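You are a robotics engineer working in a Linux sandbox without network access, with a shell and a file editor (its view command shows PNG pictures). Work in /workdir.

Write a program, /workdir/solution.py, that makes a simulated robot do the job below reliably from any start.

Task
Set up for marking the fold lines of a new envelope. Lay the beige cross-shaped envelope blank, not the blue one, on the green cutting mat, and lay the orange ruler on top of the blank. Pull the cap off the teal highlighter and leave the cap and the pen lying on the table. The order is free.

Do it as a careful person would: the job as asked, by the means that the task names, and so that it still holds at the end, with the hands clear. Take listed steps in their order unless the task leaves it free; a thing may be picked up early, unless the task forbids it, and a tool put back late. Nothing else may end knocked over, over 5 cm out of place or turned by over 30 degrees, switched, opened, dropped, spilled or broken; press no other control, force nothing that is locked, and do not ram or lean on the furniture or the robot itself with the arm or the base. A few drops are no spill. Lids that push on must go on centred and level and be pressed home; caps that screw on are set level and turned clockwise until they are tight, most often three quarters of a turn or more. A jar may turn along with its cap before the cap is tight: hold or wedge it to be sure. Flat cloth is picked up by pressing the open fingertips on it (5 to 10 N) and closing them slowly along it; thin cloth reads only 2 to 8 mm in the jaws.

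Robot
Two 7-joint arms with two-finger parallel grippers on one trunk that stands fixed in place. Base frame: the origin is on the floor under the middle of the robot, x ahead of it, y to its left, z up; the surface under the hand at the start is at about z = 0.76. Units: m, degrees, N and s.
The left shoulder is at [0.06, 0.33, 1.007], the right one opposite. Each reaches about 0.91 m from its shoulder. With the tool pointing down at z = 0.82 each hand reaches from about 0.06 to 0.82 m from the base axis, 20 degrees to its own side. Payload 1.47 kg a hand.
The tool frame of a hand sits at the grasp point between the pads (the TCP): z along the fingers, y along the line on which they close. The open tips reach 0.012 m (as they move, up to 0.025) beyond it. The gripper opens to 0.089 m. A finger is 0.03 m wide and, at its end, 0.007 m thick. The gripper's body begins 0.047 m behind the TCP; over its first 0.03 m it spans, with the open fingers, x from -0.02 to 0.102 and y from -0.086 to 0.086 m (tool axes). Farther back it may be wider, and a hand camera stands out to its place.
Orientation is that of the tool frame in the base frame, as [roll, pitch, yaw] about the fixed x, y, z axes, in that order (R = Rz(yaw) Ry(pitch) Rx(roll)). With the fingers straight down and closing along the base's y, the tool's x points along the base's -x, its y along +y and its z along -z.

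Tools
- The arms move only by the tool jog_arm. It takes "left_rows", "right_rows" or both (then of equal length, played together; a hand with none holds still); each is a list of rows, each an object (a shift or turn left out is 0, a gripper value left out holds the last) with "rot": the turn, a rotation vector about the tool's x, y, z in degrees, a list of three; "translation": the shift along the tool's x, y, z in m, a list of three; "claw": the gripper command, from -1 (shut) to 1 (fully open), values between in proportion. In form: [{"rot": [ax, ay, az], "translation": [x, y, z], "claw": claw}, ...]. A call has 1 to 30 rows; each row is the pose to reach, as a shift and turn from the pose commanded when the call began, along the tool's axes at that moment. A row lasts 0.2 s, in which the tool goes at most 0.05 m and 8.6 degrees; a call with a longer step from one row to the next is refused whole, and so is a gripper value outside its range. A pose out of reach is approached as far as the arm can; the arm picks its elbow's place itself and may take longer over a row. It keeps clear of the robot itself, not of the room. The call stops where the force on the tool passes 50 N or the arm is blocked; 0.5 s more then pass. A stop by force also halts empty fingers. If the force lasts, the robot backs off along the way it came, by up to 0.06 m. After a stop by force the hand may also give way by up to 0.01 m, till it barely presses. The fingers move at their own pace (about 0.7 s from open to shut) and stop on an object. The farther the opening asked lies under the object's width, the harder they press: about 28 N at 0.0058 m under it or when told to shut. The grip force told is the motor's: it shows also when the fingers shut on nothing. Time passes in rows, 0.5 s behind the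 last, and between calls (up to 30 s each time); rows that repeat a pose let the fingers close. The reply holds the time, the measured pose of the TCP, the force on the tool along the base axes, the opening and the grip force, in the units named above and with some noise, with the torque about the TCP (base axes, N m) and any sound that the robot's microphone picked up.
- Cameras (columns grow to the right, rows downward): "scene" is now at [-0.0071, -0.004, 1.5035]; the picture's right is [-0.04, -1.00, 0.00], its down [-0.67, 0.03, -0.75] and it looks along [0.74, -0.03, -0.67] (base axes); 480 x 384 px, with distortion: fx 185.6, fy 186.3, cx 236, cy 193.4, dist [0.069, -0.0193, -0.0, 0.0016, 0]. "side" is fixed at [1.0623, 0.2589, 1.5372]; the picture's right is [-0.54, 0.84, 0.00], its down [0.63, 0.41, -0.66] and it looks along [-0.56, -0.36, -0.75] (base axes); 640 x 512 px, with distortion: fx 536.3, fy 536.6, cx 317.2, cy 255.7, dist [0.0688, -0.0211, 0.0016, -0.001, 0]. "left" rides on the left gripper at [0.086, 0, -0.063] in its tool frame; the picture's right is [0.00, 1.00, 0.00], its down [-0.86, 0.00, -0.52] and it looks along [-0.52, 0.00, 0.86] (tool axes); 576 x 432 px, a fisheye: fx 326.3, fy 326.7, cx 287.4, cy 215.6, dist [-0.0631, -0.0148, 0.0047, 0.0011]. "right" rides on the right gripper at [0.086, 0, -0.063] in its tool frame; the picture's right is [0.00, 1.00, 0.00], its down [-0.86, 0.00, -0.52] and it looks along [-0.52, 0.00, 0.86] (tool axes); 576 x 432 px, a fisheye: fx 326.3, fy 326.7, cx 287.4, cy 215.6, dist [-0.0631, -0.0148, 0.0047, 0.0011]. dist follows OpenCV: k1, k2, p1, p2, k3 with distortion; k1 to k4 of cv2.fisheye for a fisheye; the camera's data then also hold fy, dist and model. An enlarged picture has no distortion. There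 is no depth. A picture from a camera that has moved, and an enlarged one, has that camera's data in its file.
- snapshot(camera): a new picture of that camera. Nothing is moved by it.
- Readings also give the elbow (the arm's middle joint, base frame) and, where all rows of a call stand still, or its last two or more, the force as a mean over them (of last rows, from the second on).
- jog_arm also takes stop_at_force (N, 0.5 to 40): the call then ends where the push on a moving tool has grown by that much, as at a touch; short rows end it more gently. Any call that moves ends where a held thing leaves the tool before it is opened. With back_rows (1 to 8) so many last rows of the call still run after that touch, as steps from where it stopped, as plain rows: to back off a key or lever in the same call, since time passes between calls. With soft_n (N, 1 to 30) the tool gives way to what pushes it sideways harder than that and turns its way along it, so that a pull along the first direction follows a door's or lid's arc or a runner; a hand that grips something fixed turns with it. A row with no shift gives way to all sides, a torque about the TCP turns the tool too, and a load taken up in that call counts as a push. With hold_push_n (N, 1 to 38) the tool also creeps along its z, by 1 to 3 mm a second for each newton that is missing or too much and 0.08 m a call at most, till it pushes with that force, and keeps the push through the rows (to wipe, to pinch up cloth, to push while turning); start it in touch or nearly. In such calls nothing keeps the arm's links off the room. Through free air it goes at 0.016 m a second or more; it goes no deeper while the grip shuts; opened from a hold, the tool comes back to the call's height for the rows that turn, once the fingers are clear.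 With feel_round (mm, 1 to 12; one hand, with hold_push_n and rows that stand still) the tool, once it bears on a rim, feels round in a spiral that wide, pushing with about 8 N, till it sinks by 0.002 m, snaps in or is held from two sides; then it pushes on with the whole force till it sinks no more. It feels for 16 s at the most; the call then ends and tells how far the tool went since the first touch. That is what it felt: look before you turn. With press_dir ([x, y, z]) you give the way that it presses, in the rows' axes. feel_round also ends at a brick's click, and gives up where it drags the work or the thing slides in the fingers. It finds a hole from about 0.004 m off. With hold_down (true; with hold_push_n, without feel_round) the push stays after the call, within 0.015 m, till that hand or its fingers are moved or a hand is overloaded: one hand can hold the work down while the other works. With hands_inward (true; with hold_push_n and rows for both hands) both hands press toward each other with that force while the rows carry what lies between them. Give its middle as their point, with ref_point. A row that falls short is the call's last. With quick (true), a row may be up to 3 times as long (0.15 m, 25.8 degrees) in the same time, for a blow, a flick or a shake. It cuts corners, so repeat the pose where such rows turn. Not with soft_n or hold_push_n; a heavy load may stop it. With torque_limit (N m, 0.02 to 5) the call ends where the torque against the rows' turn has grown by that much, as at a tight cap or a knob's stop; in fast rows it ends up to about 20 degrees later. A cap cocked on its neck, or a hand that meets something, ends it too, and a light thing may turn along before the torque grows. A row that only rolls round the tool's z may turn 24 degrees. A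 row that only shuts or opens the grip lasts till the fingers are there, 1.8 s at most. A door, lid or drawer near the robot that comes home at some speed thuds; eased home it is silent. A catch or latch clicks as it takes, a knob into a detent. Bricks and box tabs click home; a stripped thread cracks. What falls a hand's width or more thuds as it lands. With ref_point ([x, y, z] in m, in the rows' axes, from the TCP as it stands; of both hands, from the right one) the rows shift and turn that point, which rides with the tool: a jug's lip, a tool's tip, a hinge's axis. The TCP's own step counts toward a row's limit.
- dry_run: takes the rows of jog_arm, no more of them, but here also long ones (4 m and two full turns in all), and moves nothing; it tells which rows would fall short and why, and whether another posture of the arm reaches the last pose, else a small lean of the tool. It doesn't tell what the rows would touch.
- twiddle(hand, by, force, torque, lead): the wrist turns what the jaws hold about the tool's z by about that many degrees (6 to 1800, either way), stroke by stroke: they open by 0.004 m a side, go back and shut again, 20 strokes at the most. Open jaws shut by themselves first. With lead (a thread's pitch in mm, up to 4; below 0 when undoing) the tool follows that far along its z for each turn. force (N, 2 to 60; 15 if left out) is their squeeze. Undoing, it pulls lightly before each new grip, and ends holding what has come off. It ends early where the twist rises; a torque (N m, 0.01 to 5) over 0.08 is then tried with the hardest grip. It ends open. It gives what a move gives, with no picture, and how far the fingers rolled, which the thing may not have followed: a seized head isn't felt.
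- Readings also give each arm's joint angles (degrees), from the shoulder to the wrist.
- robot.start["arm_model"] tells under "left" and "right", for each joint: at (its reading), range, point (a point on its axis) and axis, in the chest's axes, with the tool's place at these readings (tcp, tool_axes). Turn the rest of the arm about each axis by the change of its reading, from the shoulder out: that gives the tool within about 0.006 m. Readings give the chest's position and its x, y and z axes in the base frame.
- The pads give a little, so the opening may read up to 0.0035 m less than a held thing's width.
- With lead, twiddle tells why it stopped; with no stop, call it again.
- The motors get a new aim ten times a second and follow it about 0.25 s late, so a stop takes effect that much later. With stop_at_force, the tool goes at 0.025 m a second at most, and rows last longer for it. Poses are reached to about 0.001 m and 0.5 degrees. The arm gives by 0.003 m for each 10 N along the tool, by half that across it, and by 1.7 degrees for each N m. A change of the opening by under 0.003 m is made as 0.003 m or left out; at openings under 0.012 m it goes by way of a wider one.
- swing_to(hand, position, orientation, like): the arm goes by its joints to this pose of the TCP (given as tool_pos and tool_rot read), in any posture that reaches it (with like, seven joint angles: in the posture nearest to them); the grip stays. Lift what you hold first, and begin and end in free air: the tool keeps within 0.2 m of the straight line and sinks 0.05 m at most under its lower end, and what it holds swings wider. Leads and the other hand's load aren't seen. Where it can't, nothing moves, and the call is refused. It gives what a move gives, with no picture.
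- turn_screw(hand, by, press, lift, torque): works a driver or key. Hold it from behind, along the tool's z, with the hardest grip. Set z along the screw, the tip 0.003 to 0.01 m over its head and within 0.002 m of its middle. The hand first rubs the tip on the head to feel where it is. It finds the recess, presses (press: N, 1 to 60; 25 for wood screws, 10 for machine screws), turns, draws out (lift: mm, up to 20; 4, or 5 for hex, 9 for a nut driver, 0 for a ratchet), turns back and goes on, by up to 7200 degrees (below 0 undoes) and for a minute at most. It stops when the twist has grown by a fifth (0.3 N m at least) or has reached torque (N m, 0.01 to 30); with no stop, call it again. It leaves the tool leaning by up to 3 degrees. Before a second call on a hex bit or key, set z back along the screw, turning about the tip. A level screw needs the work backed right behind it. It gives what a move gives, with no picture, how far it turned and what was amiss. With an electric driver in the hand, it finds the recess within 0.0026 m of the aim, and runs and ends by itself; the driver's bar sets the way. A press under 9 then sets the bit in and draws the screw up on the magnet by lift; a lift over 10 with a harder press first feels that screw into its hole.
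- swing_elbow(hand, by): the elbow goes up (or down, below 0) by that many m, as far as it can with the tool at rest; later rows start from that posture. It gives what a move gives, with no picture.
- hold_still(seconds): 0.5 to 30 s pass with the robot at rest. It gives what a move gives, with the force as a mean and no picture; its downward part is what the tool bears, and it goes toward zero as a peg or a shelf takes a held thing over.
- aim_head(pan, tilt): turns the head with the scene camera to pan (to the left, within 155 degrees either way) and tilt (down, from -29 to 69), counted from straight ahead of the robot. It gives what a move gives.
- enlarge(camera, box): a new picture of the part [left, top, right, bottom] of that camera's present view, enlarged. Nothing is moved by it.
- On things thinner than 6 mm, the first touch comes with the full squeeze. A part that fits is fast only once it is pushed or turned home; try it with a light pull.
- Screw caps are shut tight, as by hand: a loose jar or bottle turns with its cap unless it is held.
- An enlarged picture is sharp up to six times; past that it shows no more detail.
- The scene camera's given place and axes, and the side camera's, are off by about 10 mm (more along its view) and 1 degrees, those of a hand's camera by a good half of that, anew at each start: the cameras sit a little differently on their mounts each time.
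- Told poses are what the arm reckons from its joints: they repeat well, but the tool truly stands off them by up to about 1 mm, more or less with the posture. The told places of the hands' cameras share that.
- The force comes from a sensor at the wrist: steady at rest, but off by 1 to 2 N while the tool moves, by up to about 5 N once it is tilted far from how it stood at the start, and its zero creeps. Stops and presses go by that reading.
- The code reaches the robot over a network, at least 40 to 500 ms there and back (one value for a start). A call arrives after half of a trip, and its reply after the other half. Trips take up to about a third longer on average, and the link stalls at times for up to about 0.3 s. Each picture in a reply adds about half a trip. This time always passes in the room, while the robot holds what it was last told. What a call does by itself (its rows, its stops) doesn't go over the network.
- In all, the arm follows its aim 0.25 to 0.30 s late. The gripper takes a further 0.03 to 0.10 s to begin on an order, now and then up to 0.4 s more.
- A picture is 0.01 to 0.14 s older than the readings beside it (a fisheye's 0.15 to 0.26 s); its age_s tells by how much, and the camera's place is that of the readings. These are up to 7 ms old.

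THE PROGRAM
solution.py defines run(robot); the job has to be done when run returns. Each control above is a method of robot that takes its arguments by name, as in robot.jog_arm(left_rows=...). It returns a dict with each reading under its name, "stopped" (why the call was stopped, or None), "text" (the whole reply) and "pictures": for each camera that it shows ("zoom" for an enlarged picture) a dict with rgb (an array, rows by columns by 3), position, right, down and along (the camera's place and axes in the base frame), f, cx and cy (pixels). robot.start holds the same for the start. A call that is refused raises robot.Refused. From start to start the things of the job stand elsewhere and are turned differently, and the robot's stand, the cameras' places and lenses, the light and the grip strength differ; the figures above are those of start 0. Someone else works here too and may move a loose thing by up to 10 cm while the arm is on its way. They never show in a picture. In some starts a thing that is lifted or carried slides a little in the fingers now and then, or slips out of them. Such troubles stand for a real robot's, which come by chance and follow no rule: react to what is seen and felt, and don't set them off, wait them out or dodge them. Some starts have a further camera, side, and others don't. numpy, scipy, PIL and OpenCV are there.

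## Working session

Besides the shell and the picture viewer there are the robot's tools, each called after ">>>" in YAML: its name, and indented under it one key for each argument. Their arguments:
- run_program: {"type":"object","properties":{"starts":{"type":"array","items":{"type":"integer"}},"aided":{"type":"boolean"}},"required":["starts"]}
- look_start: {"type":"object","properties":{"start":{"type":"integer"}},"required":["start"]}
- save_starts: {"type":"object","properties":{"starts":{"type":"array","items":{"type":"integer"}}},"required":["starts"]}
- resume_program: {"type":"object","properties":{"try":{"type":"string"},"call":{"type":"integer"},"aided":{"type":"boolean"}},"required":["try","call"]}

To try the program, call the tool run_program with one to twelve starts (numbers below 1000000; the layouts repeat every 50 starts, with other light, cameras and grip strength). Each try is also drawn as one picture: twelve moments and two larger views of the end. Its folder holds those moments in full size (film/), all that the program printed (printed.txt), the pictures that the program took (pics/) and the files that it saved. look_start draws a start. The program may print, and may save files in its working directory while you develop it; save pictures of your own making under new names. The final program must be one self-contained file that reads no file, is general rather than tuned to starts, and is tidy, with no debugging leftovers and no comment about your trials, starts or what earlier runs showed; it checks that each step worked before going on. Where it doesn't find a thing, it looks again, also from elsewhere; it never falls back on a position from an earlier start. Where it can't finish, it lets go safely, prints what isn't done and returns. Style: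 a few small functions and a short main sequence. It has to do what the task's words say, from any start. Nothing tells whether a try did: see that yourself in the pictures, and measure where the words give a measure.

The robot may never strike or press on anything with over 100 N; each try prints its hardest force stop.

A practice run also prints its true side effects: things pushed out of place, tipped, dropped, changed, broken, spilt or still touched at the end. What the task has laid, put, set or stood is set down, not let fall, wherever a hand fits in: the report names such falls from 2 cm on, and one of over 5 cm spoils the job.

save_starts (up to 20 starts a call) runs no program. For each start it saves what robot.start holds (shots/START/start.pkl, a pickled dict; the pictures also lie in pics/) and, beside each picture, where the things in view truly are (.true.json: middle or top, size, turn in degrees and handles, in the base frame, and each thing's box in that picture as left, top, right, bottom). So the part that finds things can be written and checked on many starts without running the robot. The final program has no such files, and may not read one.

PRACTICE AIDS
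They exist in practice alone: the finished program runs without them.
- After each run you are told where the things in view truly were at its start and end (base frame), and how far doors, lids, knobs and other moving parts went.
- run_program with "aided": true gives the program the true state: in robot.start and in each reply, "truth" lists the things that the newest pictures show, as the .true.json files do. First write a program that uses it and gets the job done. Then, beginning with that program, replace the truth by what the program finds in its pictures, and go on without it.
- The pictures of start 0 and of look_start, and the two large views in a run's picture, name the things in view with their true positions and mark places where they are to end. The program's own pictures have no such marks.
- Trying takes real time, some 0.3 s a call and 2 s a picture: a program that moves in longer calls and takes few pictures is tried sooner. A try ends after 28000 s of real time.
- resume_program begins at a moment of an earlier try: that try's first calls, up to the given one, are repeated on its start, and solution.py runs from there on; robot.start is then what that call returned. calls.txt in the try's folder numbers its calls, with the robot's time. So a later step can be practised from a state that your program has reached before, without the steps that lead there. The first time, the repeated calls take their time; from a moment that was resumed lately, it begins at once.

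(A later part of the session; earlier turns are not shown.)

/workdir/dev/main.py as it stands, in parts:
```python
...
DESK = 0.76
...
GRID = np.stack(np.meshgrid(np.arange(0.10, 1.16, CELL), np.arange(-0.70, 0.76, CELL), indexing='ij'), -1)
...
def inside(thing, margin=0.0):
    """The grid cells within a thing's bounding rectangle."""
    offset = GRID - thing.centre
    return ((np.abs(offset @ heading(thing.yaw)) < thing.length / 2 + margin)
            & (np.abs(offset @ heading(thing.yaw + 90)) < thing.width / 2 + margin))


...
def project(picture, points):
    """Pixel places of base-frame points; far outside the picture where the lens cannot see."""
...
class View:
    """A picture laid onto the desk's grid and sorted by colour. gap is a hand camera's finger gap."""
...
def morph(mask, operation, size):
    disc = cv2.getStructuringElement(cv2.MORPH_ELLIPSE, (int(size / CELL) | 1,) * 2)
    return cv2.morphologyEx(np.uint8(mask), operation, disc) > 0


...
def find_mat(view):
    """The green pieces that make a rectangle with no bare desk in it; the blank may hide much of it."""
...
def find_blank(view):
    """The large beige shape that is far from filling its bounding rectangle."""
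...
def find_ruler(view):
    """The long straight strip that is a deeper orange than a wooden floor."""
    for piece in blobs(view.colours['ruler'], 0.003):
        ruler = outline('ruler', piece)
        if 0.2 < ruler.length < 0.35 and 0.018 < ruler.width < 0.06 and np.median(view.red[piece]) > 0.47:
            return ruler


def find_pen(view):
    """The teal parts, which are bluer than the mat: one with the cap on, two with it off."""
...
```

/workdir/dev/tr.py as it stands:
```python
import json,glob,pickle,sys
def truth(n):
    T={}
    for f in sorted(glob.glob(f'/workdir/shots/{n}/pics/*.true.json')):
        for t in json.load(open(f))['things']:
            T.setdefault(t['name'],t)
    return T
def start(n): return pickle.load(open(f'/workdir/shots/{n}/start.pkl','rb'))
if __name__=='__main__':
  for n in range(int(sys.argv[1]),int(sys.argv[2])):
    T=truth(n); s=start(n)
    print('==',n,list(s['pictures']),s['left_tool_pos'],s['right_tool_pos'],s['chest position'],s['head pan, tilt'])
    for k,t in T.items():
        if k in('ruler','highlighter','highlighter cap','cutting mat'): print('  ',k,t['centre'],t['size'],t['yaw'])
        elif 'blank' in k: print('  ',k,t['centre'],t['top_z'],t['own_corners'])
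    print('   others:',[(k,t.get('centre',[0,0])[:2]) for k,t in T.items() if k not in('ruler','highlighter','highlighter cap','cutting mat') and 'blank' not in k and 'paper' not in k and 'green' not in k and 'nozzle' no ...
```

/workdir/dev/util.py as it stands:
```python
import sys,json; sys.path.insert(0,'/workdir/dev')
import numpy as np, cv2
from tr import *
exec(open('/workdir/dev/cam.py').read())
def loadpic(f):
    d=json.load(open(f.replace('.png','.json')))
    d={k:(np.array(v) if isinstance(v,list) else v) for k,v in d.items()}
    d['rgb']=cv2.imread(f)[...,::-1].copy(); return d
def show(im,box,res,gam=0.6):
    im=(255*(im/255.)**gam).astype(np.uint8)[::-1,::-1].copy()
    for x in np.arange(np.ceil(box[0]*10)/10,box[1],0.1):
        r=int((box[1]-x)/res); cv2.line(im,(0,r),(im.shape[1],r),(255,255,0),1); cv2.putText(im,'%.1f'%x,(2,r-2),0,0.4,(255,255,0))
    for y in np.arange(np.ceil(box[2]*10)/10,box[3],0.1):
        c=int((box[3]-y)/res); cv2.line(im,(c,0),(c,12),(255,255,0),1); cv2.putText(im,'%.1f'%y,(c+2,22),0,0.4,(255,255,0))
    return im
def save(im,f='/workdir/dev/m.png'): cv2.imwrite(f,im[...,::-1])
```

View /workdir/runs/030_start21/film.png

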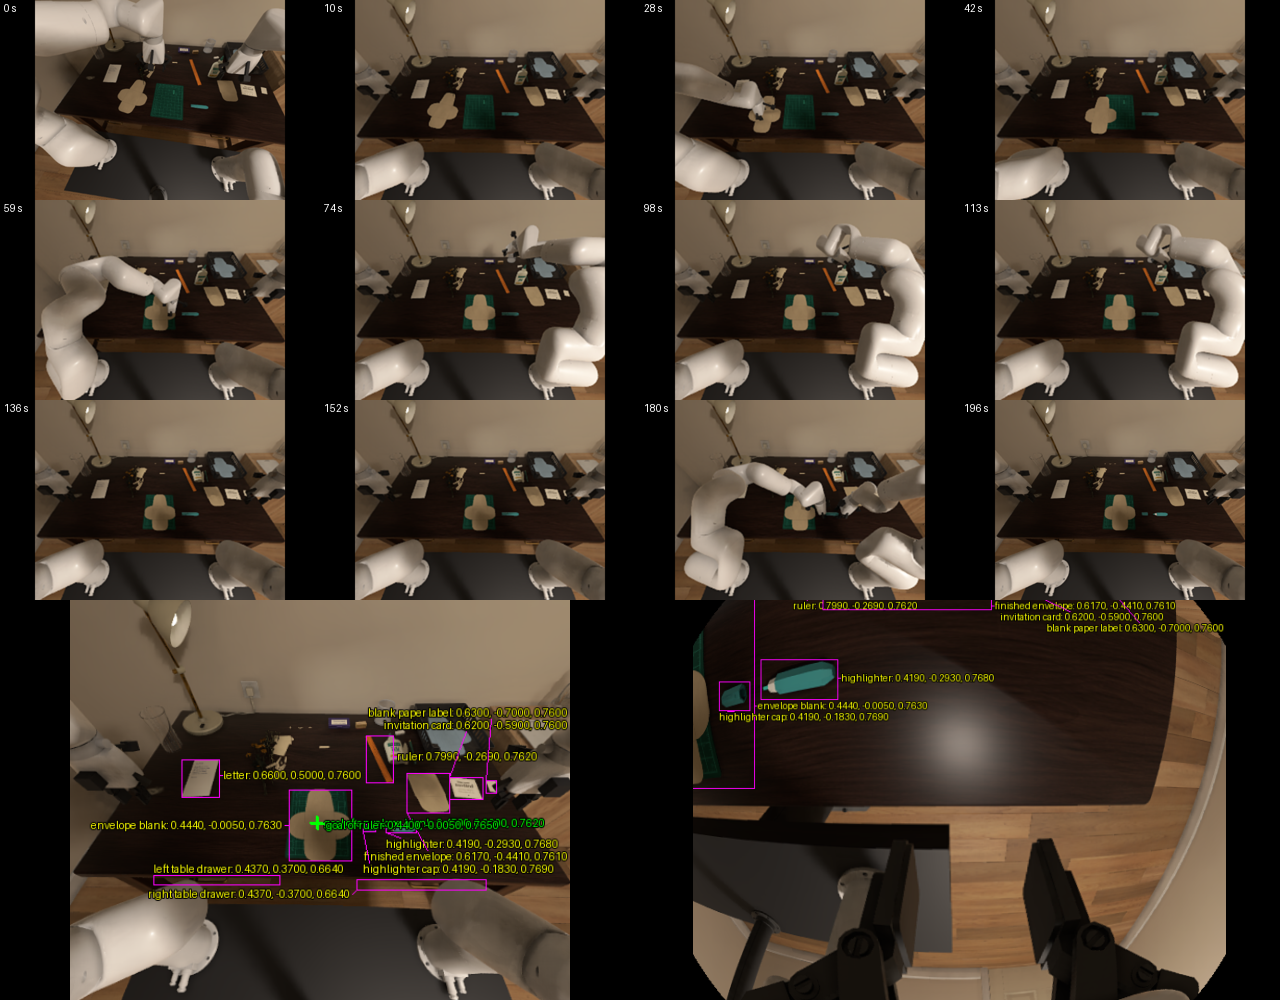

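```bash
cd /workdir; ls runs/030_start21/pics | head -80; cat runs/028_start21/printed.txt; cat dev/t6.py
```

```text
065_zoom.json
065_zoom.png
068_zoom.json
068_zoom.png
072_right.json
072_right.png
078_zoom.json
078_zoom.png
082_right.json
082_right.png
088_zoom.json
088_zoom.png
092_right.json
092_right.png
098_zoom.json
098_zoom.png
102_right.json
102_right.png
108_zoom.json
108_zoom.png
111_right.json
111_right.png
117_zoom.json
117_zoom.png
121_left.json
121_left.png
122_right.json
122_right.png
136_zoom.json
136_zoom.png

t8 m460,-8,-1 b474,260,-12 r792,-217,12 p428,-232,90
 m[-6, 6]e[4, -3]  land {'l': ([-16, 24], 78, 0)} b[-16, 4]e[4, -3] b[-16, 0]e[3, -7]
t42 m460,-10,0 b435,125,-2 r792,-217,12 p428,-232,90
  land {'l': ([-21, -68], 88, 0)} b[-14, 4]e[1, -3] b[-14, 2]e[1, -5]
t67 m460,-8,-1 b458,-12,0 r791,-217,12 p428,-232,89
  land {'r': ([0, 0], -168, -40)} r[-10, 12]e[5, -2] r[6, -58]e[-2, -6]Setback while laying the ruler on the blank: the ruler has moved

t89 m460,-8,-1 b458,-12,0 r813,-285,9 p428,-232,-90
  land {'r': ([0, 0], -171, -40)} r[-8, 14]e[6, -2] r[-16, 12]e[-2, -4] pinch 10s 7.2 b[-2, 4]e[12, -3]
t138 m460,-8,-1 b457,-14,0 r461,-17,-1 p428,-232,89
  land {'l': ([1, 49], 269, 20), 'r': ([-1, -49], -271, 20)} p[-4, 14]e[4, 3] p[-14, 8]e[-6, -3]
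t168 m460,-8,-1 b457,-14,0 r461,-17,-1 p426,-320,87 p429,-194,-89
All done.
import sys,glob,importlib; sys.path.insert(0,'/workdir/dev')
from vis import *
f=sorted(glob.glob('/workdir/runs/016_start8/pics/*zoom.png'))
v=View(loadpic(f[2])); th=[find_mat(v),find_blank(v),find_ruler(v)]+find_pen(v)
cl=morph(morph(v.bright, cv2.MORPH_CLOSE, 0.008), cv2.MORPH_OPEN, 0.024)
for t in th: cl&=~inside(t,.008)
M0=np.array([.411,-.015])+[.006,-.004]
# hand as points (tool axes) with radii; bottle as a box and a nozzle
H=[(0,s*.04,z,.012) for s in(-1,1) for z in(.01,-.02)]+[(0,s*.057,-.06,.02) for s in(-1,1)]+[(0,s*.025,z,.037) for s in(-1,1) for z in(-.09,-.12)]
H+=[(.08,0,-.07,.025)]+[(0,0,z,.047) for z in(-.15,-.18,-.21,-.25)]
H=np.array(H)
def gap(p,B):
    P=tool_rotation(p.yaw,p.lean).apply(H[:,:3])+[*p.place,.027]
    def box(c,h): return (norm(np.maximum(np.abs(P-c)-h,0),axis=1)-H[:,3]).min()
    return min(box([*B,.07],[.0185,.0385,.07]),box([*B,.16],[.012,.012,.025]))
rng=np.random.default_rng(0); cases=[]
while len(cases)<150:
    T=truth(rng.integers(40)); M=np.array(T['green mat']['top'][:2]) if 'green mat' in T else np.array(T['cutting mat']['centre'][:2])
    c=np.array(T['ruler']['centre'][:2])+rng.uniform(.06,.1)*heading(rng.uniform(0,360)); y=nearest(T['ruler']['yaw'],0)
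    pts=c-M+np.outer(np.linspace(-.155,.155,30),heading(y))
    if (norm(np.maximum(np.abs(pts-[.283,-.34])-[.0185,.0385],0),axis=1)).min()<.02 or (np.abs(pts)<[.165,.125]).all(1).any(): continue
    cases.append((M,c,y))
for name in sys.argv[1:]:
    m=importlib.import_module(name); res=[]; bad=[]
    for M,c,y in cases:
        cm=np.roll(cl,np.round((M-M0)/CELL).astype(int),(0,1)); r=Thing('ruler',None,c,y,.31,.028); g=1; seq=''
        for k in range(6):
            sc=Scene(None,None,r,None,cm); way,h,p=m.plan_ruler(sc)
            if not way: seq+='!'; break
            g=min(g,gap(p,M+[.283,-.34])); seq+=way[0]
            if way=='carry': break
            r=r._replace(centre=r.centre+m.needed_pull(sc,p.yaw if way=='rake' else bearing(M-r.centre)))
        res.append((g,seq))
        if g<.008 or seq[-1]!='c' or len(seq)>3: bad.append((M.round(2).tolist(),(c-M).round(2).tolist(),round(y),seq,round(float(g),3)))
    print(name,Counter(s for _,s in res)); print(*bad,sep='\n')
```

```bash
cd /workdir; cat dev/vis.py; cat > dev/t7.py <<'E'
import sys; sys.path.insert(0,'/workdir/dev')
from vis import *
p=loadpic(sys.argv[1]); v=View(p)
th=[find_mat(v),find_blank(v),find_ruler(v)]+find_pen(v)
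cl=morph(morph(v.bright, cv2.MORPH_CLOSE, 0.008), cv2.MORPH_OPEN, 0.024)
for t in th: cl&=~inside(t,.008)
c,r=project(p,np.dstack([GRID,np.full(GRID.shape[:2],DESK)]))
im=cv2.remap(p['rgb'],c,r,cv2.INTER_LINEAR)
im=np.uint8(255*(im/255.)**.7)
e=cl&~morph(cl,cv2.MORPH_ERODE,.004)
im[e]=(255,0,255)
im=im[200:480,60:380][::-1,::-1]
im=cv2.resize(im,None,fx=3,fy=3,interpolation=cv2.INTER_NEAREST)
cv2.imwrite('dev/m.png',im[...,::-1])
E
python dev/t7.py runs/030_start21/pics/068_zoom.png
```

```text
import sys,glob,time; sys.path.insert(0,'/workdir/dev')
from util import loadpic, save
from tr import *
from main import *
def paint(pic,v,things=(),clutter=None):
    c,r=project(pic,np.dstack([GRID,np.full(GRID.shape[:2],DESK)]))
    im=cv2.remap(pic['rgb'],c,r,cv2.INTER_LINEAR); im=(255*(im/255.)**.7*.6).astype(np.uint8)
    if clutter is not None: im[clutter]=(200,0,200)
    for k,col in (('mat',(0,160,0)),('ruler',(255,120,0)),('blank',(200,200,120))): im[v.colours[k]]=col
    for t in things:
        if t: im[morph(t.mask,cv2.MORPH_GRADIENT,.006)]={'mat':(255,255,255),'blank':(0,0,255),'ruler':(255,0,0),'pen':(0,255,255)}[t.kind]
    return np.ascontiguousarray(im[::-1,::-1])
def tile(ims,cols,scale):
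    ims=[cv2.resize(i,None,fx=scale,fy=scale,interpolation=cv2.INTER_AREA) for i in ims]
    while len(ims)%cols: ims.append(ims[0]*0)
    save(np.vstack([np.hstack(ims[i:i+cols]) for i in range(0,len(ims),cols)]))
if __name__=='__main__':
    ims=[]
    for n in range(int(sys.argv[2]),int(sys.argv[3])):
        pic=start(n)['pictures'].get(sys.argv[1])
        v=View(pic,0.0887 if sys.argv[1]!='scene' else None)
        th=[find_mat(v),find_blank(v),find_ruler(v)]+(find_pen(v) or [])
        im=paint(pic,v,th); cv2.putText(im,str(n),(5,40),0,1.4,(255,255,255),3); ims.append(im)
    tile(ims,5,.42)
```

View /workdir/dev/m.png

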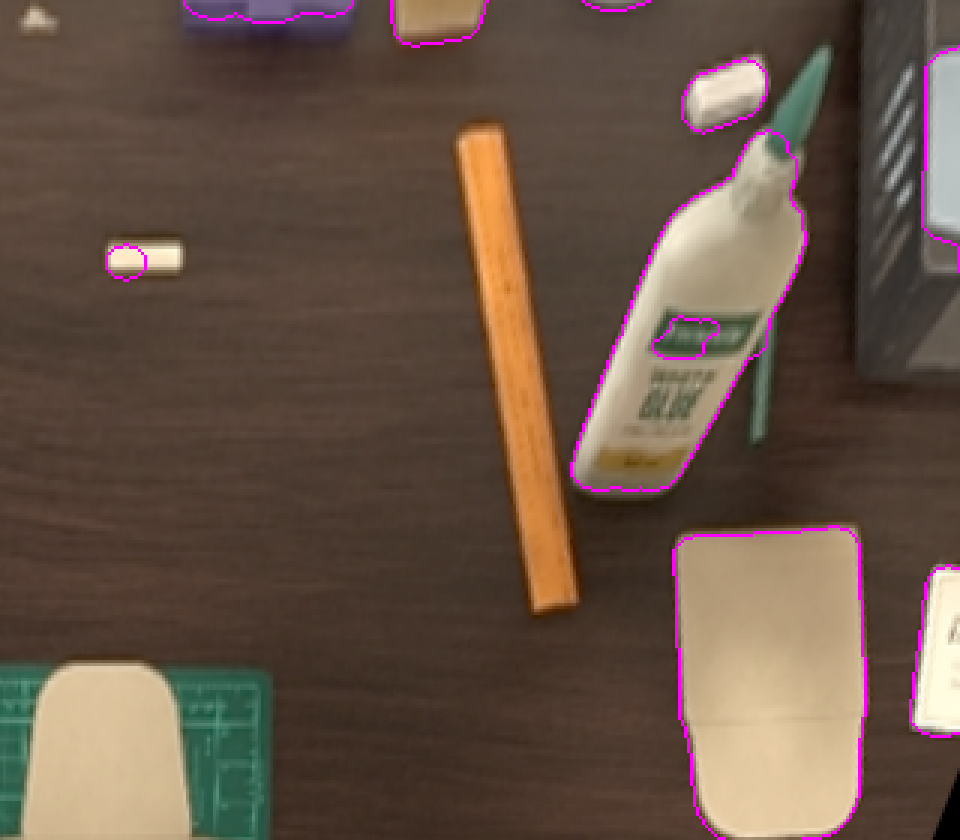

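View /workdir/runs/030_start21/pics/072_right.png

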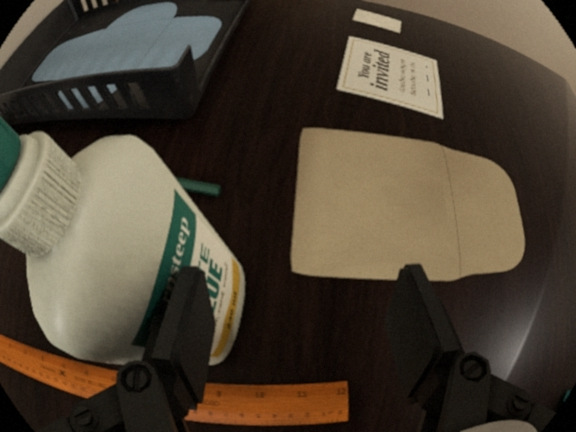

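```bash
cd /workdir; ls -la dev; for f in dev/e[0-9]*.py; do echo "== $f"; head -c 1500 $f | tail -c 900; done | head -150
```

```text
total 3248
drwxr-xr-x 2 agent agent    4096 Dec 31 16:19 .
drwxr-xr-x 7 agent agent    4096 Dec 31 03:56 ..
-rw-r--r-- 1 agent agent    1219 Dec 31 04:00 cam.py
-rw-r--r-- 1 agent agent    1482 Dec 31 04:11 col.py
-rw-r--r-- 1 agent agent    1619 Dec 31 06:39 col2.py
-rw-r--r-- 1 agent agent    2009 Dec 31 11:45 dbg.py
-rw-r--r-- 1 agent agent    1168 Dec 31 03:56 e1.py
-rw-r--r-- 1 agent agent     612 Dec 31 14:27 e10.py
-rw-r--r-- 1 agent agent     921 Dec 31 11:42 e11.py
-rw-r--r-- 1 agent agent    1045 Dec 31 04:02 e2.py
-rw-r--r-- 1 agent agent    4048 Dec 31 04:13 e3.py
-rw-r--r-- 1 agent agent    1786 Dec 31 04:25 e4.py
-rw-r--r-- 1 agent agent    1759 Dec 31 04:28 e5.py
-rw-r--r-- 1 agent agent    1796 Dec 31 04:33 e6.py
-rw-r--r-- 1 agent agent    1761 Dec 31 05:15 e7.py
-rw-r--r-- 1 agent agent    1082 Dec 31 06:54 e8.py
-rw-r--r-- 1 agent agent     835 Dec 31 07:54 e9.py
-rw-r--r-- 1 agent agent    1083 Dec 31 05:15 lay.py
-rw-r--r-- 1 agent agent    3337 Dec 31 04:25 lib.py
-rw-r--r-- 1 agent agent  514251 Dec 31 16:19 m.png
-rw-r--r-- 1 agent agent  742640 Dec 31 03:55 m1.png
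-rw-r--r-- 1 agent agent 1820263 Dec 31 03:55 m2.png
-rw-r--r-- 1 agent agent   27708 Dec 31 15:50 main.py
-rw-r--r-- 1 agent agent   25472 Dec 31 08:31 main_v1.py
-rw-r--r-- 1 agent agent   27176 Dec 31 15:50 main_v2.py
-rw-r--r-- 1 agent agent   27708 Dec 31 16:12 main_v3.py
-rw-r--r-- 1 agent agent     621 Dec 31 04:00 mont.py
-rw-r--r-- 1 agent agent     686 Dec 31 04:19 reach.py
-rw-r--r-- 1 agent agent    1274 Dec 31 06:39 t1.py
-rw-r--r-- 1 agent agent     514 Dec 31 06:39 t2.py
-rw-r--r-- 1 agent agent     664 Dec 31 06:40 t3.py
-rw-r--r-- 1 agent agent    1344 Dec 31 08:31 t4.py
-rw-r--r-- 1 agent agent     559 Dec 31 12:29 t5.py
-rw-r--r-- 1 agent agent    2219 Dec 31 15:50 t6.py
-rw-r--r-- 1 agent agent     589 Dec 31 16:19 t7.py
-rw-r--r-- 1 agent agent     973 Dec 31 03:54 tr.py
-rw-r--r-- 1 agent agent     870 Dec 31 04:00 util.py
-rw-r--r-- 1 agent agent    1323 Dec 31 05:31 vis.py
== dev/e1.py
pshot(camera='left'); print(r['text'][:300])
    r = g.go('left', [b[0]-0.02, b[1], 0.80])
    g.say('above', 'left')
    r = g.go('left', [b[0]-0.02, b[1], 0.75], step=0.002, stop_at_force=3)
    g.say('touch', 'left'); print(r['text'])
    g.go('left', hold=3, hold_push_n=4)
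    g.say('push', 'left'); print(g.last['text'])
    g.by('left', [-0.05, 0, 0], step=0.005, hold_push_n=4)
    g.say('slide', 'left'); g.last = robot.snapshot(camera='side'); g.true('envelope blank', 'chrysanthemum spray')
    g.by('left', [0, -0.05, 0], step=0.005, hold_push_n=4)
    g.say('slide', 'left'); g.last = robot.snapshot(camera='side'); g.true('envelope blank', 'cutting mat')
    g.by('left', [0, -0.04, 0], step=0.005, hold_push_n=4)
    g.say('slide', 'left'); g.last = robot.snapshot(camera='side'); g.true('envelope blank', 'cutting mat')
    g.by('left', [0, 0, 0.1])
    robot.snapshot(camera='left')
== dev/e10.py

_carry, DROPS = carry_ruler, [((0.06, -0.07), 50), ((0.02, -0.05), 10)]
def carry_ruler(bot, hand, scene, offset, shift):
    if not DROPS: return _carry(bot, hand, scene, offset, shift)
    d, turn = DROPS.pop(0)
    bot.lift(hand, 0.015, step=0.005)
    bot.go(hand, scene.blank.centre + shift + d, None, 180 * SIDES[hand] + turn, step=0.02, turn=4)
    bot.go(hand, gap=0.035, may_stop=True)
_p2 = pinch_ruler
def pinch_ruler(bot, hand, p):
    print(' paper' if p else ' bare', end='')
    try: _p2(bot, hand, p)
    finally: bot.robot.snapshot(camera=hand)
del STEPS['pulling the cap off the highlighter']
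== dev/e11.py
 bot = Bot(robot); h = 'right'
    def s(tag): print(tag, bot.read(h, 'joint angles'), bot.read(h, 'tool_pos'), bot.read(h, 'tool_rot'), bot.read(h, 'elbow'))
    s('start')
    robot.aim_head(pan=0, tilt=52); a = robot.enlarge(camera='scene', box=[220, 150, 320, 230])
    print([t for t in a['truth'] if 'highl' in t['name']])
    def sw(tag, p, like=PARK_JOINTS, o=[180, 0, 0]):
        try:
            bot.reading = robot.swing_to(hand=h, position=p, orientation=o, **({'like': like} if like else {})); s(tag); return True
        except robot.Refused as e: print(tag, 'refused', e)
    if sw('same', [.36, -.48, 1.01]): return
    if sw('high', [.36, -.48, 1.12]): return
    if sw('far', [.46, -.45, 1.12]): return
    for k in range(2):
        bot.reading = robot.swing_elbow(hand=h, by=0.3); s('elbow')
    if sw('same', [.36, -.48, 1.01]): return
    sw('nolike', [.36, -.48, 1.01], None)
== dev/e2.py
eading(ax)
    g.go(h, [c[0], c[1], 0.80], [ax + 90], 0.08)
    g.go(h, [c[0], c[1], 0.76], step=0.002, stop_at_force=2); g.say('touch', h)
    g.go(h, hold=2, hold_push_n=4); g.say('push', h)
    g.by(h, [-0.04, 0.015, 0], [90], step=0.005, turn=2, hold_push_n=4); g.say('slide', h); g.true('envelope blank')
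    g.go(h, hold=2, hold_push_n=8); g.say('push', h)
    g.go(h, gap=0.076, hold=2, hold_push_n=8); g.say('bow', h); g.true('envelope blank'); robot.snapshot(camera='left')
    g.by(h, [0.02, -0.075, 0], step=0.005, hold_push_n=8); g.say('slide', h); g.true('envelope blank', 'cutting mat')
    g.go(h, gap=0.08, hold=2, hold_push_n=5); g.say('flat', h); g.true('envelope blank')
    for i in range(4):
        g.by(h, [0.0, -0.05, 0], step=0.005, hold_push_n=4); g.say('slide', h); g.true('envelope blank', 'cutting mat')
    g.by(h, [0, 0, 0.15]); g.true('envelope blank', 'cutting mat')
== dev/e3.py
nvelope blank')['centre']); M = V(thing(S, 'green mat')['top']); P = V(thing(S, 'highlighter')['centre']); Ru = thing(S, 'ruler')
    ax = -13
    c = B - 0.02 * heading(ax) + 0.02 * heading(ax + 90)
    g.go(h, [B[0], B[1] - 0.05, 0.98], [ax + 90]); robot.snapshot(camera='left')
    g.go(h, [c[0], c[1], 0.79])
    touch(g, h)
    g.go(h, [M[0] - 0.055, M[1] + 0.27, g.pos(h)[2]], [90], step=0.01, turn=3, hold_push_n=4)
    g.go(h, hold=1, hold_push_n=8)
    g.go(h, gap=0.076, hold=1, hold_push_n=8); g.say('bow', h)
    g.by(h, [0, -0.05, 0], step=0.01, hold_push_n=8)
    g.go(h, gap=0.08, hold=1, hold_push_n=4); g.say('flat', h)
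    g.by(h, [0, -0.07, 0], step=0.008, hold_push_n=4); g.say('slide', h); g.true('envelope blank', 'green mat')
    g.by(h, [0, 0, 0.025], gap=0.04)
    g.by(h, [0, -0.09, 0])
    touch(g, h)
    g.by(h, [0.035, -0.13, 0], step=0.01, hold_push_n=3); g.say('drag',== dev/e4.py
)
    g.by(h, -0.14 * n, step=0.012, hold_push_n=3.5, press_dir=g.rot(h).inv().apply([0, 0, -1]).tolist()); g.say('hook', h)
    g.by(h, [0.005, 0, 0.05]); R, yaw = ruler(g)
    for s, lean, hh in ((-0.135, 0, 'left'), (0.135, -20, 'right'), (0.07, 0, 'right')):
        if hh == 'left':
            g.go('right', [0.4, -0.4, 1.0], [-180]); a = (yaw % 180) + 180; P = R - abs(s) * heading(a); lean = 0
            g.go(hh, P + [-0.1, 0, 0.95], [a, lean], 0.05)
        else:
            g.go('left', [0.36, 0.48, 1.0]); a = (yaw % 180) - 180; P = R + 0.3 * 0 + s * heading(a) * (1 if lean == 0 else -1)
            if lean: a -= 0
            g.go(hh, P + [-0.05, 0, 0.95], [a, lean], 0.05)
        h = hh
        g.go(h, P + [0, 0, 0.80]); robot.snapshot(camera=h)
        touch(g, h); g.say('touch', h)
        g.by(h, [0, 0, 0.001], gap=0); g.say('grip', h)
        g.by(h, [-0.01, 0, 0.035], step== dev/e5.py
, orientation=[180, 0, 0], like=[-27, -28, 0, 137, 0, 70, -27]); g.say('swing', h)
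    R, yaw = ruler(g)
    g.go(h, R + [-0.05, -0.05, 0.95], [(yaw + 90) % 180 - 270])
    for i, (off, push, gaps, lean) in enumerate(((0, 6, [0.036, 0.033, 0.030, 0.027], 0), (0, 6, [0.036, 0.033, 0.030, 0.027, 0.024, 0.0], 0), (0.135, 4, [0.0265], 0), (0.135, 4, [0.036, 0.033, 0.030, 0.0265], 25))):
        a = (yaw + 90) % 180 - 270
        sg = -1 if heading(a)[1] > 0 else 1
        P = R + sg * off * heading(a)
        g.go(h, P + [0, 0, 0.803], [a, -sg * lean], 0.04)
        if i == 0: robot.enlarge(camera='right', box=[200, 250, 380, 385])
        touch(g, h); s(g, 'touch')
        g.go(h, hold=1, hold_push_n=push); s(g, 'push')
        for gap in gaps: g.go(h, gap=gap); s(g, gap)
        if i == 0: robot.enlarge(camera='right', box=[200, 250, 380, 385])
        g.by(h, [0, 0, 0.035], step=0.01); s(== dev/e6.py
4)})
    g.last = robot.swing_to(hand=h, position=[0.36, -0.48, 1.0], orientation=[180, 0, 0], like=[-27, -28, 0, 137, 0, 70, -27])
    g.go(h, [0.56, -0.1, 0.92], [-107])
    g.go(h, [0.6, -0.08, 0.84], [-107]); R, yaw = ruler(g)
    for push, gap, lean, side, hp in ((6, .025, 0, 0, 1), (6, .022, 0, 0, 1), (15, .026, 0, 0, 0), (15, .024, 0, 0, 0), (15, .021, 0, 0, 1), (15, 0, 0, 0, 1), (25, .024, 0, 0, 1),
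                                      (8, .025, -5, 0, 0), (8, .025, -20, 0, 0), (8, .025, -45, 0, 0), (15, .023, -30, 0, 1), (8, .025, 0, 2, 0), (8, .025, 0, -2, 0), (15, .023, 0, 1.2, 1), (15, .023, 0, -1.2, 1)):
        a = yaw % 180 - 180
        g.go(h, [R[0], R[1], 0.797], [a, lean, side], 0.036)
        touch(g, h); print((push, gap, lean, side, hp), end=' ')
        pd = g.rot(h).inv().apply([0, 0, -1]).tolist()
        g.go(h, hold=3, hold_push_n=push, press_dir=pd); s(g, 'p'== dev/e7.py
or u, lean in [(u, l) for l in (-40, -20) for u in (0, .02, -.02, .04, -.04, .06, .09, .12)]:
        a = yaw % 180 - 180
        P = R + u * heading(a)
        g.go(h, [P[0], P[1], 0.80], [a, lean, 0], 0.046, turn=5)
        touch(g, h); print(u, lean, end=' ')
        pd = g.rot(h).inv().apply([0, 0, -1]).tolist()
        for k in range(6):
            g.go(h, gap=0.031, hold=2, hold_push_n=4, press_dir=pd)
            g.go(h, gap=0.0271, hold=1, hold_push_n=4, press_dir=pd); print(g.last[h + '_finger_force'], end=' ')
            if g.last[h + '_finger_force'] > 3.5: break
        g.by(h, [0, 0, 0.025], step=0.005)
        R, yaw = ruler(g); print('|', R[2], end=' ')
        g.go(h, V([0.64, -0.13, g.pos(h)[2]]) + u * heading(-141) + [-.06, 0, 0], [-121, lean, 0], step=0.02, turn=4)
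        g.go(h, V([0.64, -0.13, g.pos(h)[2]]) + u * heading(-141), [-141, lean, 0], step=0.02, turn=4)
== dev/e8.py
ag, round(1000 * bot.height(h), 1), bot.read(h, 'force')[2], 'M', round(bot.read(h, 'moment')[:2] @ heading(y), 2), round(1000 * bot.read(h, 'opening'), 1), bot.read(h, 'finger_force'),
              'side', round((bot.rotation(h) * tool_rotation(0, 0)).as_euler('ZXY', degrees=True)[1], 2), 'S' if bot.reading['stopped'] else '', end=' | ')
    s('start'); print(bot.read(h, 'joint angles'))
    bot.lift(h, .005, wait=2); s('free'); bot.free_force[h] = float(bot.read(h, 'force')[2]); bot.touch(h)
    for gap in (0.057, 0.048, 0.039):
        bot.press(h, 3, gap=gap, wait=1, may_stop=True); s(gap)
        bot.lift(h, 0.003)
    print()
    for push, closer in ((4, 0), (4, 0), (4, .0006), (7, 0), (7, 0), (10, 0), (10, 0), (14, 0)):
        bot.press(h, push, gap=0.0315, wait=3, may_stop=True); s(push)
        bot.press(h, push, gap=RULER_GAP - closer, wait=1, may_stop=True); s('c'); print()
== dev/e9.py

def run(robot):
    bot = Bot(robot); h = 'right'; bot.turns[h] = (nearest(bot.turns[h][0], -180, 360), bot.turns[h][1])
    for gap in (0.057, 0.048, 0.039):
```

```bash
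cd /workdir; cat dev/t4.py dev/tr.py; python dev/t4.py 2>&1 | head -60
```

```text
import sys,glob; sys.path.insert(0,'/workdir/dev')
from vis import *
f=sorted(glob.glob('/workdir/runs/016_start8/pics/*zoom.png'))
v=View(loadpic(f[2])); th=[find_mat(v),find_blank(v),find_ruler(v)]+find_pen(v)
cl=morph(morph(v.bright, cv2.MORPH_CLOSE, 0.008), cv2.MORPH_OPEN, 0.024)
for t in th: cl&=~inside(t,.008)
M0=th[0].centre
tile([paint(loadpic(f[2]),v,th,cl)],1,1)
for n in range(40):
    T=truth(n); M=np.array(T['green mat']['top'][:2]) if 'green mat' in T else np.array(T['cutting mat']['centre'][:2])
    d=np.round((M-M0)/CELL).astype(int); c=np.roll(cl,d,(0,1))
    r=Thing('ruler',None,np.array(T['ruler']['centre'][:2]),nearest(T['ruler']['yaw'],0),.31,.028)
    B=M+[.283,-.34]; out=[]
    for k in range(4):
        sc=Scene(None,None,r,None,c); kind,h,p=plan_ruler(sc)
        if not h: out.append('NONE'); break
        pts=p.place+np.outer(np.linspace(0,.247*np.sin(np.radians(-p.lean)),6),heading(p.yaw))
        out.append('%s-%s o%.2f y%d l%d b%.2f'%(kind,h[0],(p.place-r.centre)@heading(r.yaw),p.yaw,p.lean,norm(pts-B,axis=1).min()))
        if kind=='carry': break
        pull=needed_pull(sc,p.yaw if kind=='rake' else bearing(M-r.centre)); out[-1]+=' pull%.2f'%norm(pull)
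        r=r._replace(centre=r.centre+pull)
    if len(out)>1 or 'l-20' in out[0]: print(n,(r.centre-M).round(2),round(r.yaw),' > '.join(out))
import json,glob,pickle,sys
def truth(n):
    T={}
    for f in sorted(glob.glob(f'/workdir/shots/{n}/pics/*.true.json')):
        for t in json.load(open(f))['things']:
            T.setdefault(t['name'],t)
    return T
def start(n): return pickle.load(open(f'/workdir/shots/{n}/start.pkl','rb'))
if __name__=='__main__':
  for n in range(int(sys.argv[1]),int(sys.argv[2])):
    T=truth(n); s=start(n)
    print('==',n,list(s['pictures']),s['left_tool_pos'],s['right_tool_pos'],s['chest position'],s['head pan, tilt'])
    for k,t in T.items():
        if k in('ruler','highlighter','highlighter cap','cutting mat'): print('  ',k,t['centre'],t['size'],t['yaw'])
        elif 'blank' in k: print('  ',k,t['centre'],t['top_z'],t['own_corners'])
    print('   others:',[(k,t.get('centre',[0,0])[:2]) for k,t in T.items() if k not in('ruler','highlighter','highlighter cap','cutting mat') and 'blank' not in k and 'paper' not in k and 'green' not in k and 'nozzle' not in k])
0 [ 0.19 -0.1 ] -88 rake-r o0.00 y-177 l-45 b0.24 pull0.14 > carry-r o0.00 y-88 l-40 b0.12
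1 [ 0.26 -0.05] -70 rake-r o0.00 y-160 l-45 b0.28 pull0.06 > carry-l o0.03 y110 l-40 b0.27
5 [ 0.23 -0.05] -87 rake-r o0.06 y-177 l-45 b0.23 pull0.12 > carry-r o0.00 y-87 l-40 b0.14
13 [ 0.29 -0.07] 73 rake-r o-0.02 y-197 l-45 b0.24 pull0.06 > carry-r o0.00 y-107 l-40 b0.13
21 [ 0.33 -0.2 ] 13 carry-r o0.00 y-166 l-20 b0.12
24 [ 0.27 -0.24] 0 drag-r o-0.07 y-179 l-40 b0.09 pull0.04 > carry-r o-0.02 y-179 l-40 b0.10
34 [ 0.25 -0.07] 86 rake-r o-0.00 y-184 l-35 b0.27 pull0.04 > carry-r o0.00 y-93 l-40 b0.12
36 [ 0.27 -0.06] -76 rake-l o0.00 y194 l-55 b0.28 pull0.06 > carry-l o0.00 y104 l-20 b0.28
```

```bash
cd /workdir; tail -n 28 dev/e3.py; head -20 dev/e4.py; for d in runs/003* runs/004* runs/005*; do echo == $d; cut -c1-260 $d/printed.txt | head -40; done
```

```text
    for h in ('right', 'left'):
        touch(g, h); g.by(h, [0, 0, 0.004]); g.go(h, gap=0); g.say('grip', h)
    g.true('highlighter', 'highlighter cap')
    g.by('right', [0, -0.012, 0], step=0.002); g.say('pull', 'right'); g.say('pull', 'left')
    g.by('right', [0, -0.05, 0], step=0.008); g.say('pull', 'right'); g.say('pull', 'left')
    g.true('highlighter', 'highlighter cap')
    g.move({'left': (None, None, 0.05), 'right': (None, None, 0.05)})
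    g.move({h: (g.pos(h) + [0, 0, 0.1], None, None) for h in ('left', 'right')})
    robot.snapshot(camera='right'); g.true('highlighter', 'highlighter cap')
    # ruler
    h = 'right'
    R = V(Ru['centre']); a = az(h, R); far = np.hypot(R[0] - 0.06, R[1] + 0.33)
    g.move({'left': ([0.36, 0.48, 1.0], [180], None), 'right': ([0.55, -0.15, 0.98], [-180], None)})
    if far > 0.69:
        g.go(h, R * [1, 1, 0] + [0, 0, 0.82], [a - 180, -35], 0); g.say('far', h); robot.snapshot(camera='right')
        touch(g, h)
        g.by(h, -(far - 0.66) * heading(a), step=0.01, hold_push_n=4, press_dir=g.rot(h).inv().apply([0, 0, -1]).tolist()); g.say('drag', h)
        g.by(h, [0, 0, 0.1]); S = g.true('ruler', 'cutting mat'); Ru = thing(S, 'ruler'); R = V(Ru['centre'])
    yaw = (Ru['yaw'] + 90) % 180 - 270
    g.go(h, R * [1, 1, 0] + [0, 0, 0.95] - 0.05 * heading(yaw), [yaw], 0.05); g.say('look', h); robot.snapshot(camera='right')
    g.go(h, R * [1, 1, 0] + [0, 0, 0.797]); robot.snapshot(camera='right')
    touch(g, h)
    g.go(h, gap=0, hold=2, hold_push_n=2); g.say('grip', h)
    g.by(h, [0, 0, 0.07], step=0.02); g.say('lift', h); g.true('ruler'); robot.snapshot(camera='right')
    g.go(h, [M[0], M[1], g.pos(h)[2]], [-180]); g.true('ruler'); robot.snapshot(camera='right')
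    g.go(h, [M[0], M[1], 0.797]); touch(g, h)
    g.go(h, gap=0.045); g.by(h, [0, 0, 0.1]); g.true('ruler', 'envelope blank', 'green mat')
    g.go(h, [0.36, -0.48, 1.0]); robot.enlarge(camera='scene', box=[100, 90, 380, 290])
V = np.array
def touch(g, h, z=0.755):
    p = g.pos(h); g.go(h, [p[0], p[1], z], step=0.004, stop_at_force=2)
def ruler(g):
    t = thing(g.true('ruler'), 'ruler'); return V(t['centre']) * [1, 1, 0], t['yaw']
def run(robot):
    g = Rig(robot); h = 'right'
    g.move({'left': ([0.36, 0.48, 1.0], [180], 0.08), 'right': ([0.6, -0.15, 1.0], [-180, -20], 0.07)})
    print(robot.dry_run(right_rows=[{'translation': g.rot(h).inv().apply([0.35, 0, 0]).tolist()}]))
    R, yaw = ruler(g); n = heading(yaw - 90)
    g.go(h, R + 0.028 * n + [0, 0, 0.80], [yaw - 270, -35])
    touch(g, h); g.say('touch', h)
    g.by(h, -0.14 * n, step=0.012, hold_push_n=3.5, press_dir=g.rot(h).inv().apply([0, 0, -1]).tolist()); g.say('hook', h)
    g.by(h, [0.005, 0, 0.05]); R, yaw = ruler(g)
    for s, lean, hh in ((-0.135, 0, 'left'), (0.135, -20, 'right'), (0.07, 0, 'right')):
        if hh == 'left':
            g.go('right', [0.4, -0.4, 1.0], [-180]); a = (yaw % 180) + 180; P = R - abs(s) * heading(a); lean = 0
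            g.go(hh, P + [-0.1, 0, 0.95], [a, lean], 0.05)
        else:
            g.go('left', [0.36, 0.48, 1.0]); a = (yaw % 180) - 180; P = R + 0.3 * 0 + s * heading(a) * (1 if lean == 0 else -1)
== runs/003_start0
<class 'list'>
time_s: 1.7
left_tool_pos: [0.4832, 0.2677, 0.9496]
left_tool_rot: [180.0, -0.2, -179.8]
left_force: [-0.1, -0.2, 0.1]
left_moment: [0.03, -0.03, 0.0]
left_opening: 0.0
left_finger_force: 22.6
left_joint angles: [15.6, -6.7, -7.0, 127.2, -0.9, 59.6, -170.8]
left_elbow: [0.0791, 0.3309, 1.3038]
right_tool_pos: [0.4335, -0.2876, 1.0286]
right_tool_rot: [-180.0, 0.0, -180.0]
right_force: [0.1, 0.0, -0.2]
right_moment: [0.01, 0.01, 0.01]
right_opening: 0.0887
right_finger_force: 0.1
right_joint angles: [82.6, -45.1, -55.5, 124.2, -35.9, 86.3, -140.5]
right_elbow: [0.0791, -0.5211, 1.235]
left joints allow a turn about the tool's z of: [0.0, -350.0]
chest position: [-0.0002, -0.0001, 1.0069]
chest axes: [[1.0, 0.0, 0.0], [0.0, 1.0, 0.0], [0.0, 0.0, 1.0]]
head pan, tilt: [-2.4, 41.8]
dict_keys([])
taken
above t 3.7 [0.4844, 0.2668, 0.7996] [179.9, -0.2, -179.8] F [0.1, -0.3, -0.2] open 0.0 22.6 J [15.1, 9.2, -6.5, 136.9, 1.7, 34.1, -172.6] stop: None
touch t 6.5 [0.4843, 0.2669, 0.7851] [179.9, -0.1, -179.8] F [-0.1, -0.1, 0.6] open 0.0 22.4 J [14.7, 11.4, -6.1, 137.3, 2.1, 31.6, -172.9] stop: stopped in row 10 (left hand): the force on the tool changed by as much as was asked; the commanded pose now lies 
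time_s: 6.5
left_tool_pos: [0.4843, 0.2669, 0.7851]
left_tool_rot: [179.9, -0.1, -179.8]
left_force: [-0.1, -0.1, 0.6]
left_moment: [0.02, -0.01, 0.01]
left_opening: 0.0
left_finger_force: 22.4
left_joint angles: [14.7, 11.4, -6.1, 137.3, 2.1, 31.6, -172.9]
left_elbow: [0.1672, 0.308, 1.2841]
right_tool_pos: [0.4334, -0.2875, 1.0287]
right_tool_rot: [-180.0, 0.0, -180.0]
right_force: [0.2, 0.1, 0.1]
right_moment: [-0.01, 0.02, 0.0]
right_opening: 0.0887
== runs/004_start0
touch t 6.6 [0.4845, 0.2711, 0.7764] [180.0, 0.1, -103.0] F [-0.1, -0.2, 0.7] open 0.0799 0.0 J [13, 13, -5, 138, 2, 30, -97] stop: stopped in row 14 (left hand): the force on the tool changed by as muc
push t 8.0 [0.4848, 0.2711, 0.7761] [179.9, 0.1, -103.0] F [-0.8, 0.1, 4.0] open 0.0802 1.6 J [13, 13, -5, 138, 2, 30, -97] stop: 
slide t 10.6 [0.4465, 0.2858, 0.7759] [-179.6, -0.2, -90.2] F [1.1, -0.4, 3.7] open 0.0802 0.4 J [14, 7, -7, 146, 2, 27, -85] stop: 
    ['envelope blank', [0.469, 0.285, 0.76], 0.761, [[0.326, 0.327, 0.76], [0.327, 0.241, 0.76], [0.618, 0.25, 0.76], [0.617, 0.324, 0.76]], 1.0]
push t 12.3 [0.4469, 0.2856, 0.7756] [-179.7, -0.1, -89.9] F [0.1, 0.0, 7.9] open 0.0813 2.5 J [14, 7, -7, 146, 2, 27, -85] stop: 
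bow t 13.8 [0.4476, 0.2855, 0.7778] [-179.9, -0.1, -90.1] F [2.0, 0.2, 8.5] open 0.0745 3.4 J [14, 7, -7, 146, 2, 28, -85] stop: 
    ['envelope blank', [0.469, 0.286, 0.764], 0.773, [[0.329, 0.327, 0.76], [0.331, 0.241, 0.766], [0.616, 0.251, 0.76], [0.615, 0.325, 0.762]], 1.0]
slide t 18.6 [0.4662, 0.2121, 0.7781] [179.8, 0.0, -89.7] F [-0.5, 2.1, 7.8] open 0.0741 2.8 J [20, 12, -3, 138, 1, 30, -75] stop: 
    ['envelope blank', [0.487, 0.212, 0.764], 0.774, [[0.347, 0.252, 0.76], [0.349, 0.166, 0.767], [0.634, 0.179, 0.76], [0.632, 0.252, 0.761]], 1.0]
    ['cutting mat', [0.5, 0.0, 0.761], 0.0, 0, [0.76, 0.762]]
flat t 20.4 [0.4653, 0.2116, 0.7758] [179.6, 0.0, -90.1] F [-0.5, 0.4, 5.3] open 0.0809 1.7 J [19, 12, -3, 138, 2, 30, -75] stop: 
    ['envelope blank', [0.487, 0.211, 0.76], 0.763, [[0.344, 0.253, 0.76], [0.345, 0.166, 0.76], [0.636, 0.176, 0.76], [0.635, 0.25, 0.76]], 1.0]
slide t 23.6 [0.4654, 0.1617, 0.7762] [179.8, 0.0, -90.0] F [0.0, 1.1, 3.8] open 0.0802 0.7 J [24, 14, -1, 135, 1, 31, -68] stop: 
    ['envelope blank', [0.487, 0.161, 0.761], 0.768, [[0.344, 0.202, 0.76], [0.346, 0.116, 0.762], [0.636, 0.127, 0.76], [0.635, 0.2, 0.76]], 1.0]
    ['cutting mat', [0.5, 0.0, 0.761], 0.0, 0, [0.76, 0.762]]
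slide t 26.8 [0.4649, 0.1118, 0.7762] [-179.8, -0.1, -89.9] F [0.2, 1.6, 4.3] open 0.0802 1.2 J [28, 17, 1, 131, 0, 32, -61] stop: 
    ['envelope blank', [0.487, 0.113, 0.767], 0.804, [[0.344, 0.152, 0.76], [0.346, 0.067, 0.77], [0.636, 0.078, 0.769], [0.635, 0.151, 0.761]], 1.0]
    ['cutting mat', [0.502, -0.019, 0.761], 1.0, 0, [0.76, 0.762]]
slide t 30.1 [0.4653, 0.0617, 0.7764] [180.0, 0.2, -90.1] F [0.2, 1.7, 3.3] open 0.0802 1.1 J [31, 21, 2, 125, -2, 34, -55] stop: 
    ['envelope blank', [0.487, 0.064, 0.768], 0.811, [[0.344, 0.103, 0.76], [0.346, 0.017, 0.77], [0.636, 0.028, 0.772], [0.635, 0.101, 0.762]], 1.0]
    ['cutting mat', [0.504, -0.068, 0.761], 1.0, 0, [0.76, 0.762]]
slide t 33.2 [0.4647, 0.0119, 0.7763] [-179.9, 0.1, -89.9] F [0.3, 1.9, 3.7] open 0.0802 1.2 J [35, 25, 3, 118, -3, 37, -50] stop: 
    ['envelope blank', [0.486, 0.013, 0.768], 0.809, [[0.344, 0.052, 0.76], [0.345, -0.033, 0.769], [0.635, -0.022, 0.771], [0.634, 0.051, 0.762]], 1.0]
    ['cutting mat', [0.505, -0.118, 0.761], 2.0, 0, [0.76, 0.762]]
    ['envelope blank', [0.485, 0.012, 0.762], 0.764, [[0.343, 0.053, 0.76], [0.344, -0.034, 0.763], [0.635, -0.022, 0.763], [0.633, 0.051, 0.76]], 1.0]
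    ['cutting mat', [0.505, -0.118, 0.761], 2.0, 0, [0.76, 0.762]]
== runs/005_start0
park t 6.5 [0.3608, 0.4805, 1.001] [-179.9, 0.2, -89.9] F [-0.1, -0.1, 0.1] open 0.0799 0.0 J [-7, -29, -16, 137, -8, 71, -108] stop: 
park t 6.5 [0.3601, -0.48, 0.9996] [179.7, 0.2, -0.1] F [0.1, -0.1, 0.1] open 0.0547 0.0 J [21, -36, -38, 136, -23, 75, -5] stop: 
{'position': array([-1.7400e-02,  1.0000e-04,  1.4877e+00]), 'right': array([ 0.001, -1.   ,  0.   ]), 'down': array([-0.7868, -0.0008, -0.6171]), 'along': array([ 6.171e-01,  6.000e-04, -7.868e-01]), 'f': 328.2, 'cx': 234.2, 'cy': 197.6, 'age_s': 0.055, 'rgb'
Traceback (most recent call last):
  File "solution.py", line 70, in run
    B = V(thing(S, 'envelope blank')['centre']); M = V(thing(S, 'cutting mat')['centre']); P = V(thing(S, 'highlighter')['centre']); Ru = thing(S, 'ruler')
                                                       ~~~~~~~~~~~~~~~~~~~~~~~^^^^^^^^^^
TypeError: 'NoneType' object is not subscriptable
== runs/005_start15
park t 6.0 [0.3601, 0.4794, 1.0007] [-179.9, -0.1, -89.8] F [0.3, 0.2, 0.3] open 0.08 0.1 J [5, -31, -26, 137, -14, 72, -104] stop: 
park t 6.0 [0.3608, -0.4801, 1.0005] [-179.9, 0.1, -0.1] F [-0.2, -0.2, 0.1] open 0.0548 0.1 J [16, -34, -35, 136, -20, 74, -8] stop: 
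{'position': array([-0.0176, -0.    ,  1.4876]), 'right': array([-6.e-04, -1.e+00,  0.e+00]), 'down': array([-7.881e-01,  4.000e-04, -6.155e-01]), 'along': array([ 6.155e-01, -3.000e-04, -7.881e-01]), 'f': 313.4, 'cx': 234.2, 'cy': 197.6, 'age_s': 0.028, 'rgb'
Traceback (most recent call last):
  File "solution.py", line 70, in run
    B = V(thing(S, 'envelope blank')['centre']); M = V(thing(S, 'cutting mat')['centre']); P = V(thing(S, 'highlighter')['centre']); Ru = thing(S, 'ruler')
                                                       ~~~~~~~~~~~~~~~~~~~~~~~^^^^^^^^^^
TypeError: 'NoneType' object is not subscriptable
```

```bash
cd /workdir; for d in runs/006* runs/007*; do echo == $d; cut -c1-200 $d/printed.txt | grep -A8 -E '^far' | head -14; done
```

```text
== runs/006_start0
far t 73.3 [0.8287, -0.0951, 0.8205] [-179.9, -35.0, 16.8] F [-0.1, -0.3, 0.3] open 0.0 21.6 J [19, 58, -3, 68, 6, 19, -3] stop: 
touch t 76.4 [0.8292, -0.0949, 0.7913] [-179.9, -35.1, 16.8] F [-0.4, 0.2, 0.7] open 0.0 21.5 J [19, 62, -3, 66, 6, 17, -3] stop: stopped in row 10 (right hand): the force on the tool changed by as mu
drag t 80.2 [0.6928, -0.1371, 0.7884] [179.6, -35.4, 17.6] F [2.3, 1.0, 4.0] open 0.0 21.5 J [18, 38, 0, 113, 6, -6, -6] stop: 
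    ['ruler', [0.826, -0.096, 0.762], 92.0, 0, [0.76, 0.763]]
    ['cutting mat', [0.5, 0.0, 0.761], 0.0, 0, [0.76, 0.762]]
look t 85.1 [0.7708, -0.1429, 0.9238] [-180.0, -14.1, -45.8] F [0.3, 0.3, 0.3] open 0.05 0.1 J [24, 67, -24, 24, 9, 84, 61] stop: 
Traceback (most recent call last):
== runs/007_start0
far t 9.9 [0.8551, -0.0922, 0.7988] [-179.9, -34.8, 2.2] F [-0.1, 0.0, -0.4] open 0.07 0.0 J [34, 76, -37, 47, 36, 32, 6] stop: 
touch t 12.3 [0.8557, -0.092, 0.7839] [-179.9, -34.9, 2.3] F [-0.5, 0.1, 0.9] open 0.07 0.0 J [34, 78, -36, 46, 36, 31, 6] stop: stopped in row 6 (right hand): the force on the tool changed by as muc
hook t 15.3 [0.7256, -0.096, 0.7866] [179.9, -35.3, 2.0] F [1.7, -0.1, 3.9] open 0.07 0.9 J [51, 52, -32, 96, 41, 8, -5] stop: 
    ['ruler', [0.728, -0.099, 0.762], 91.0, 0, [0.76, 0.763]]
short: time_s: 19.8
left_tool_pos: [0.3599, 0.4802, 0.9998]
left_tool_rot: [-180.0, 0.0, 0.4]
left_force: [-0.1, -0.1, 0.0]
left_moment: [0.01, -0.01, 0.0]
```

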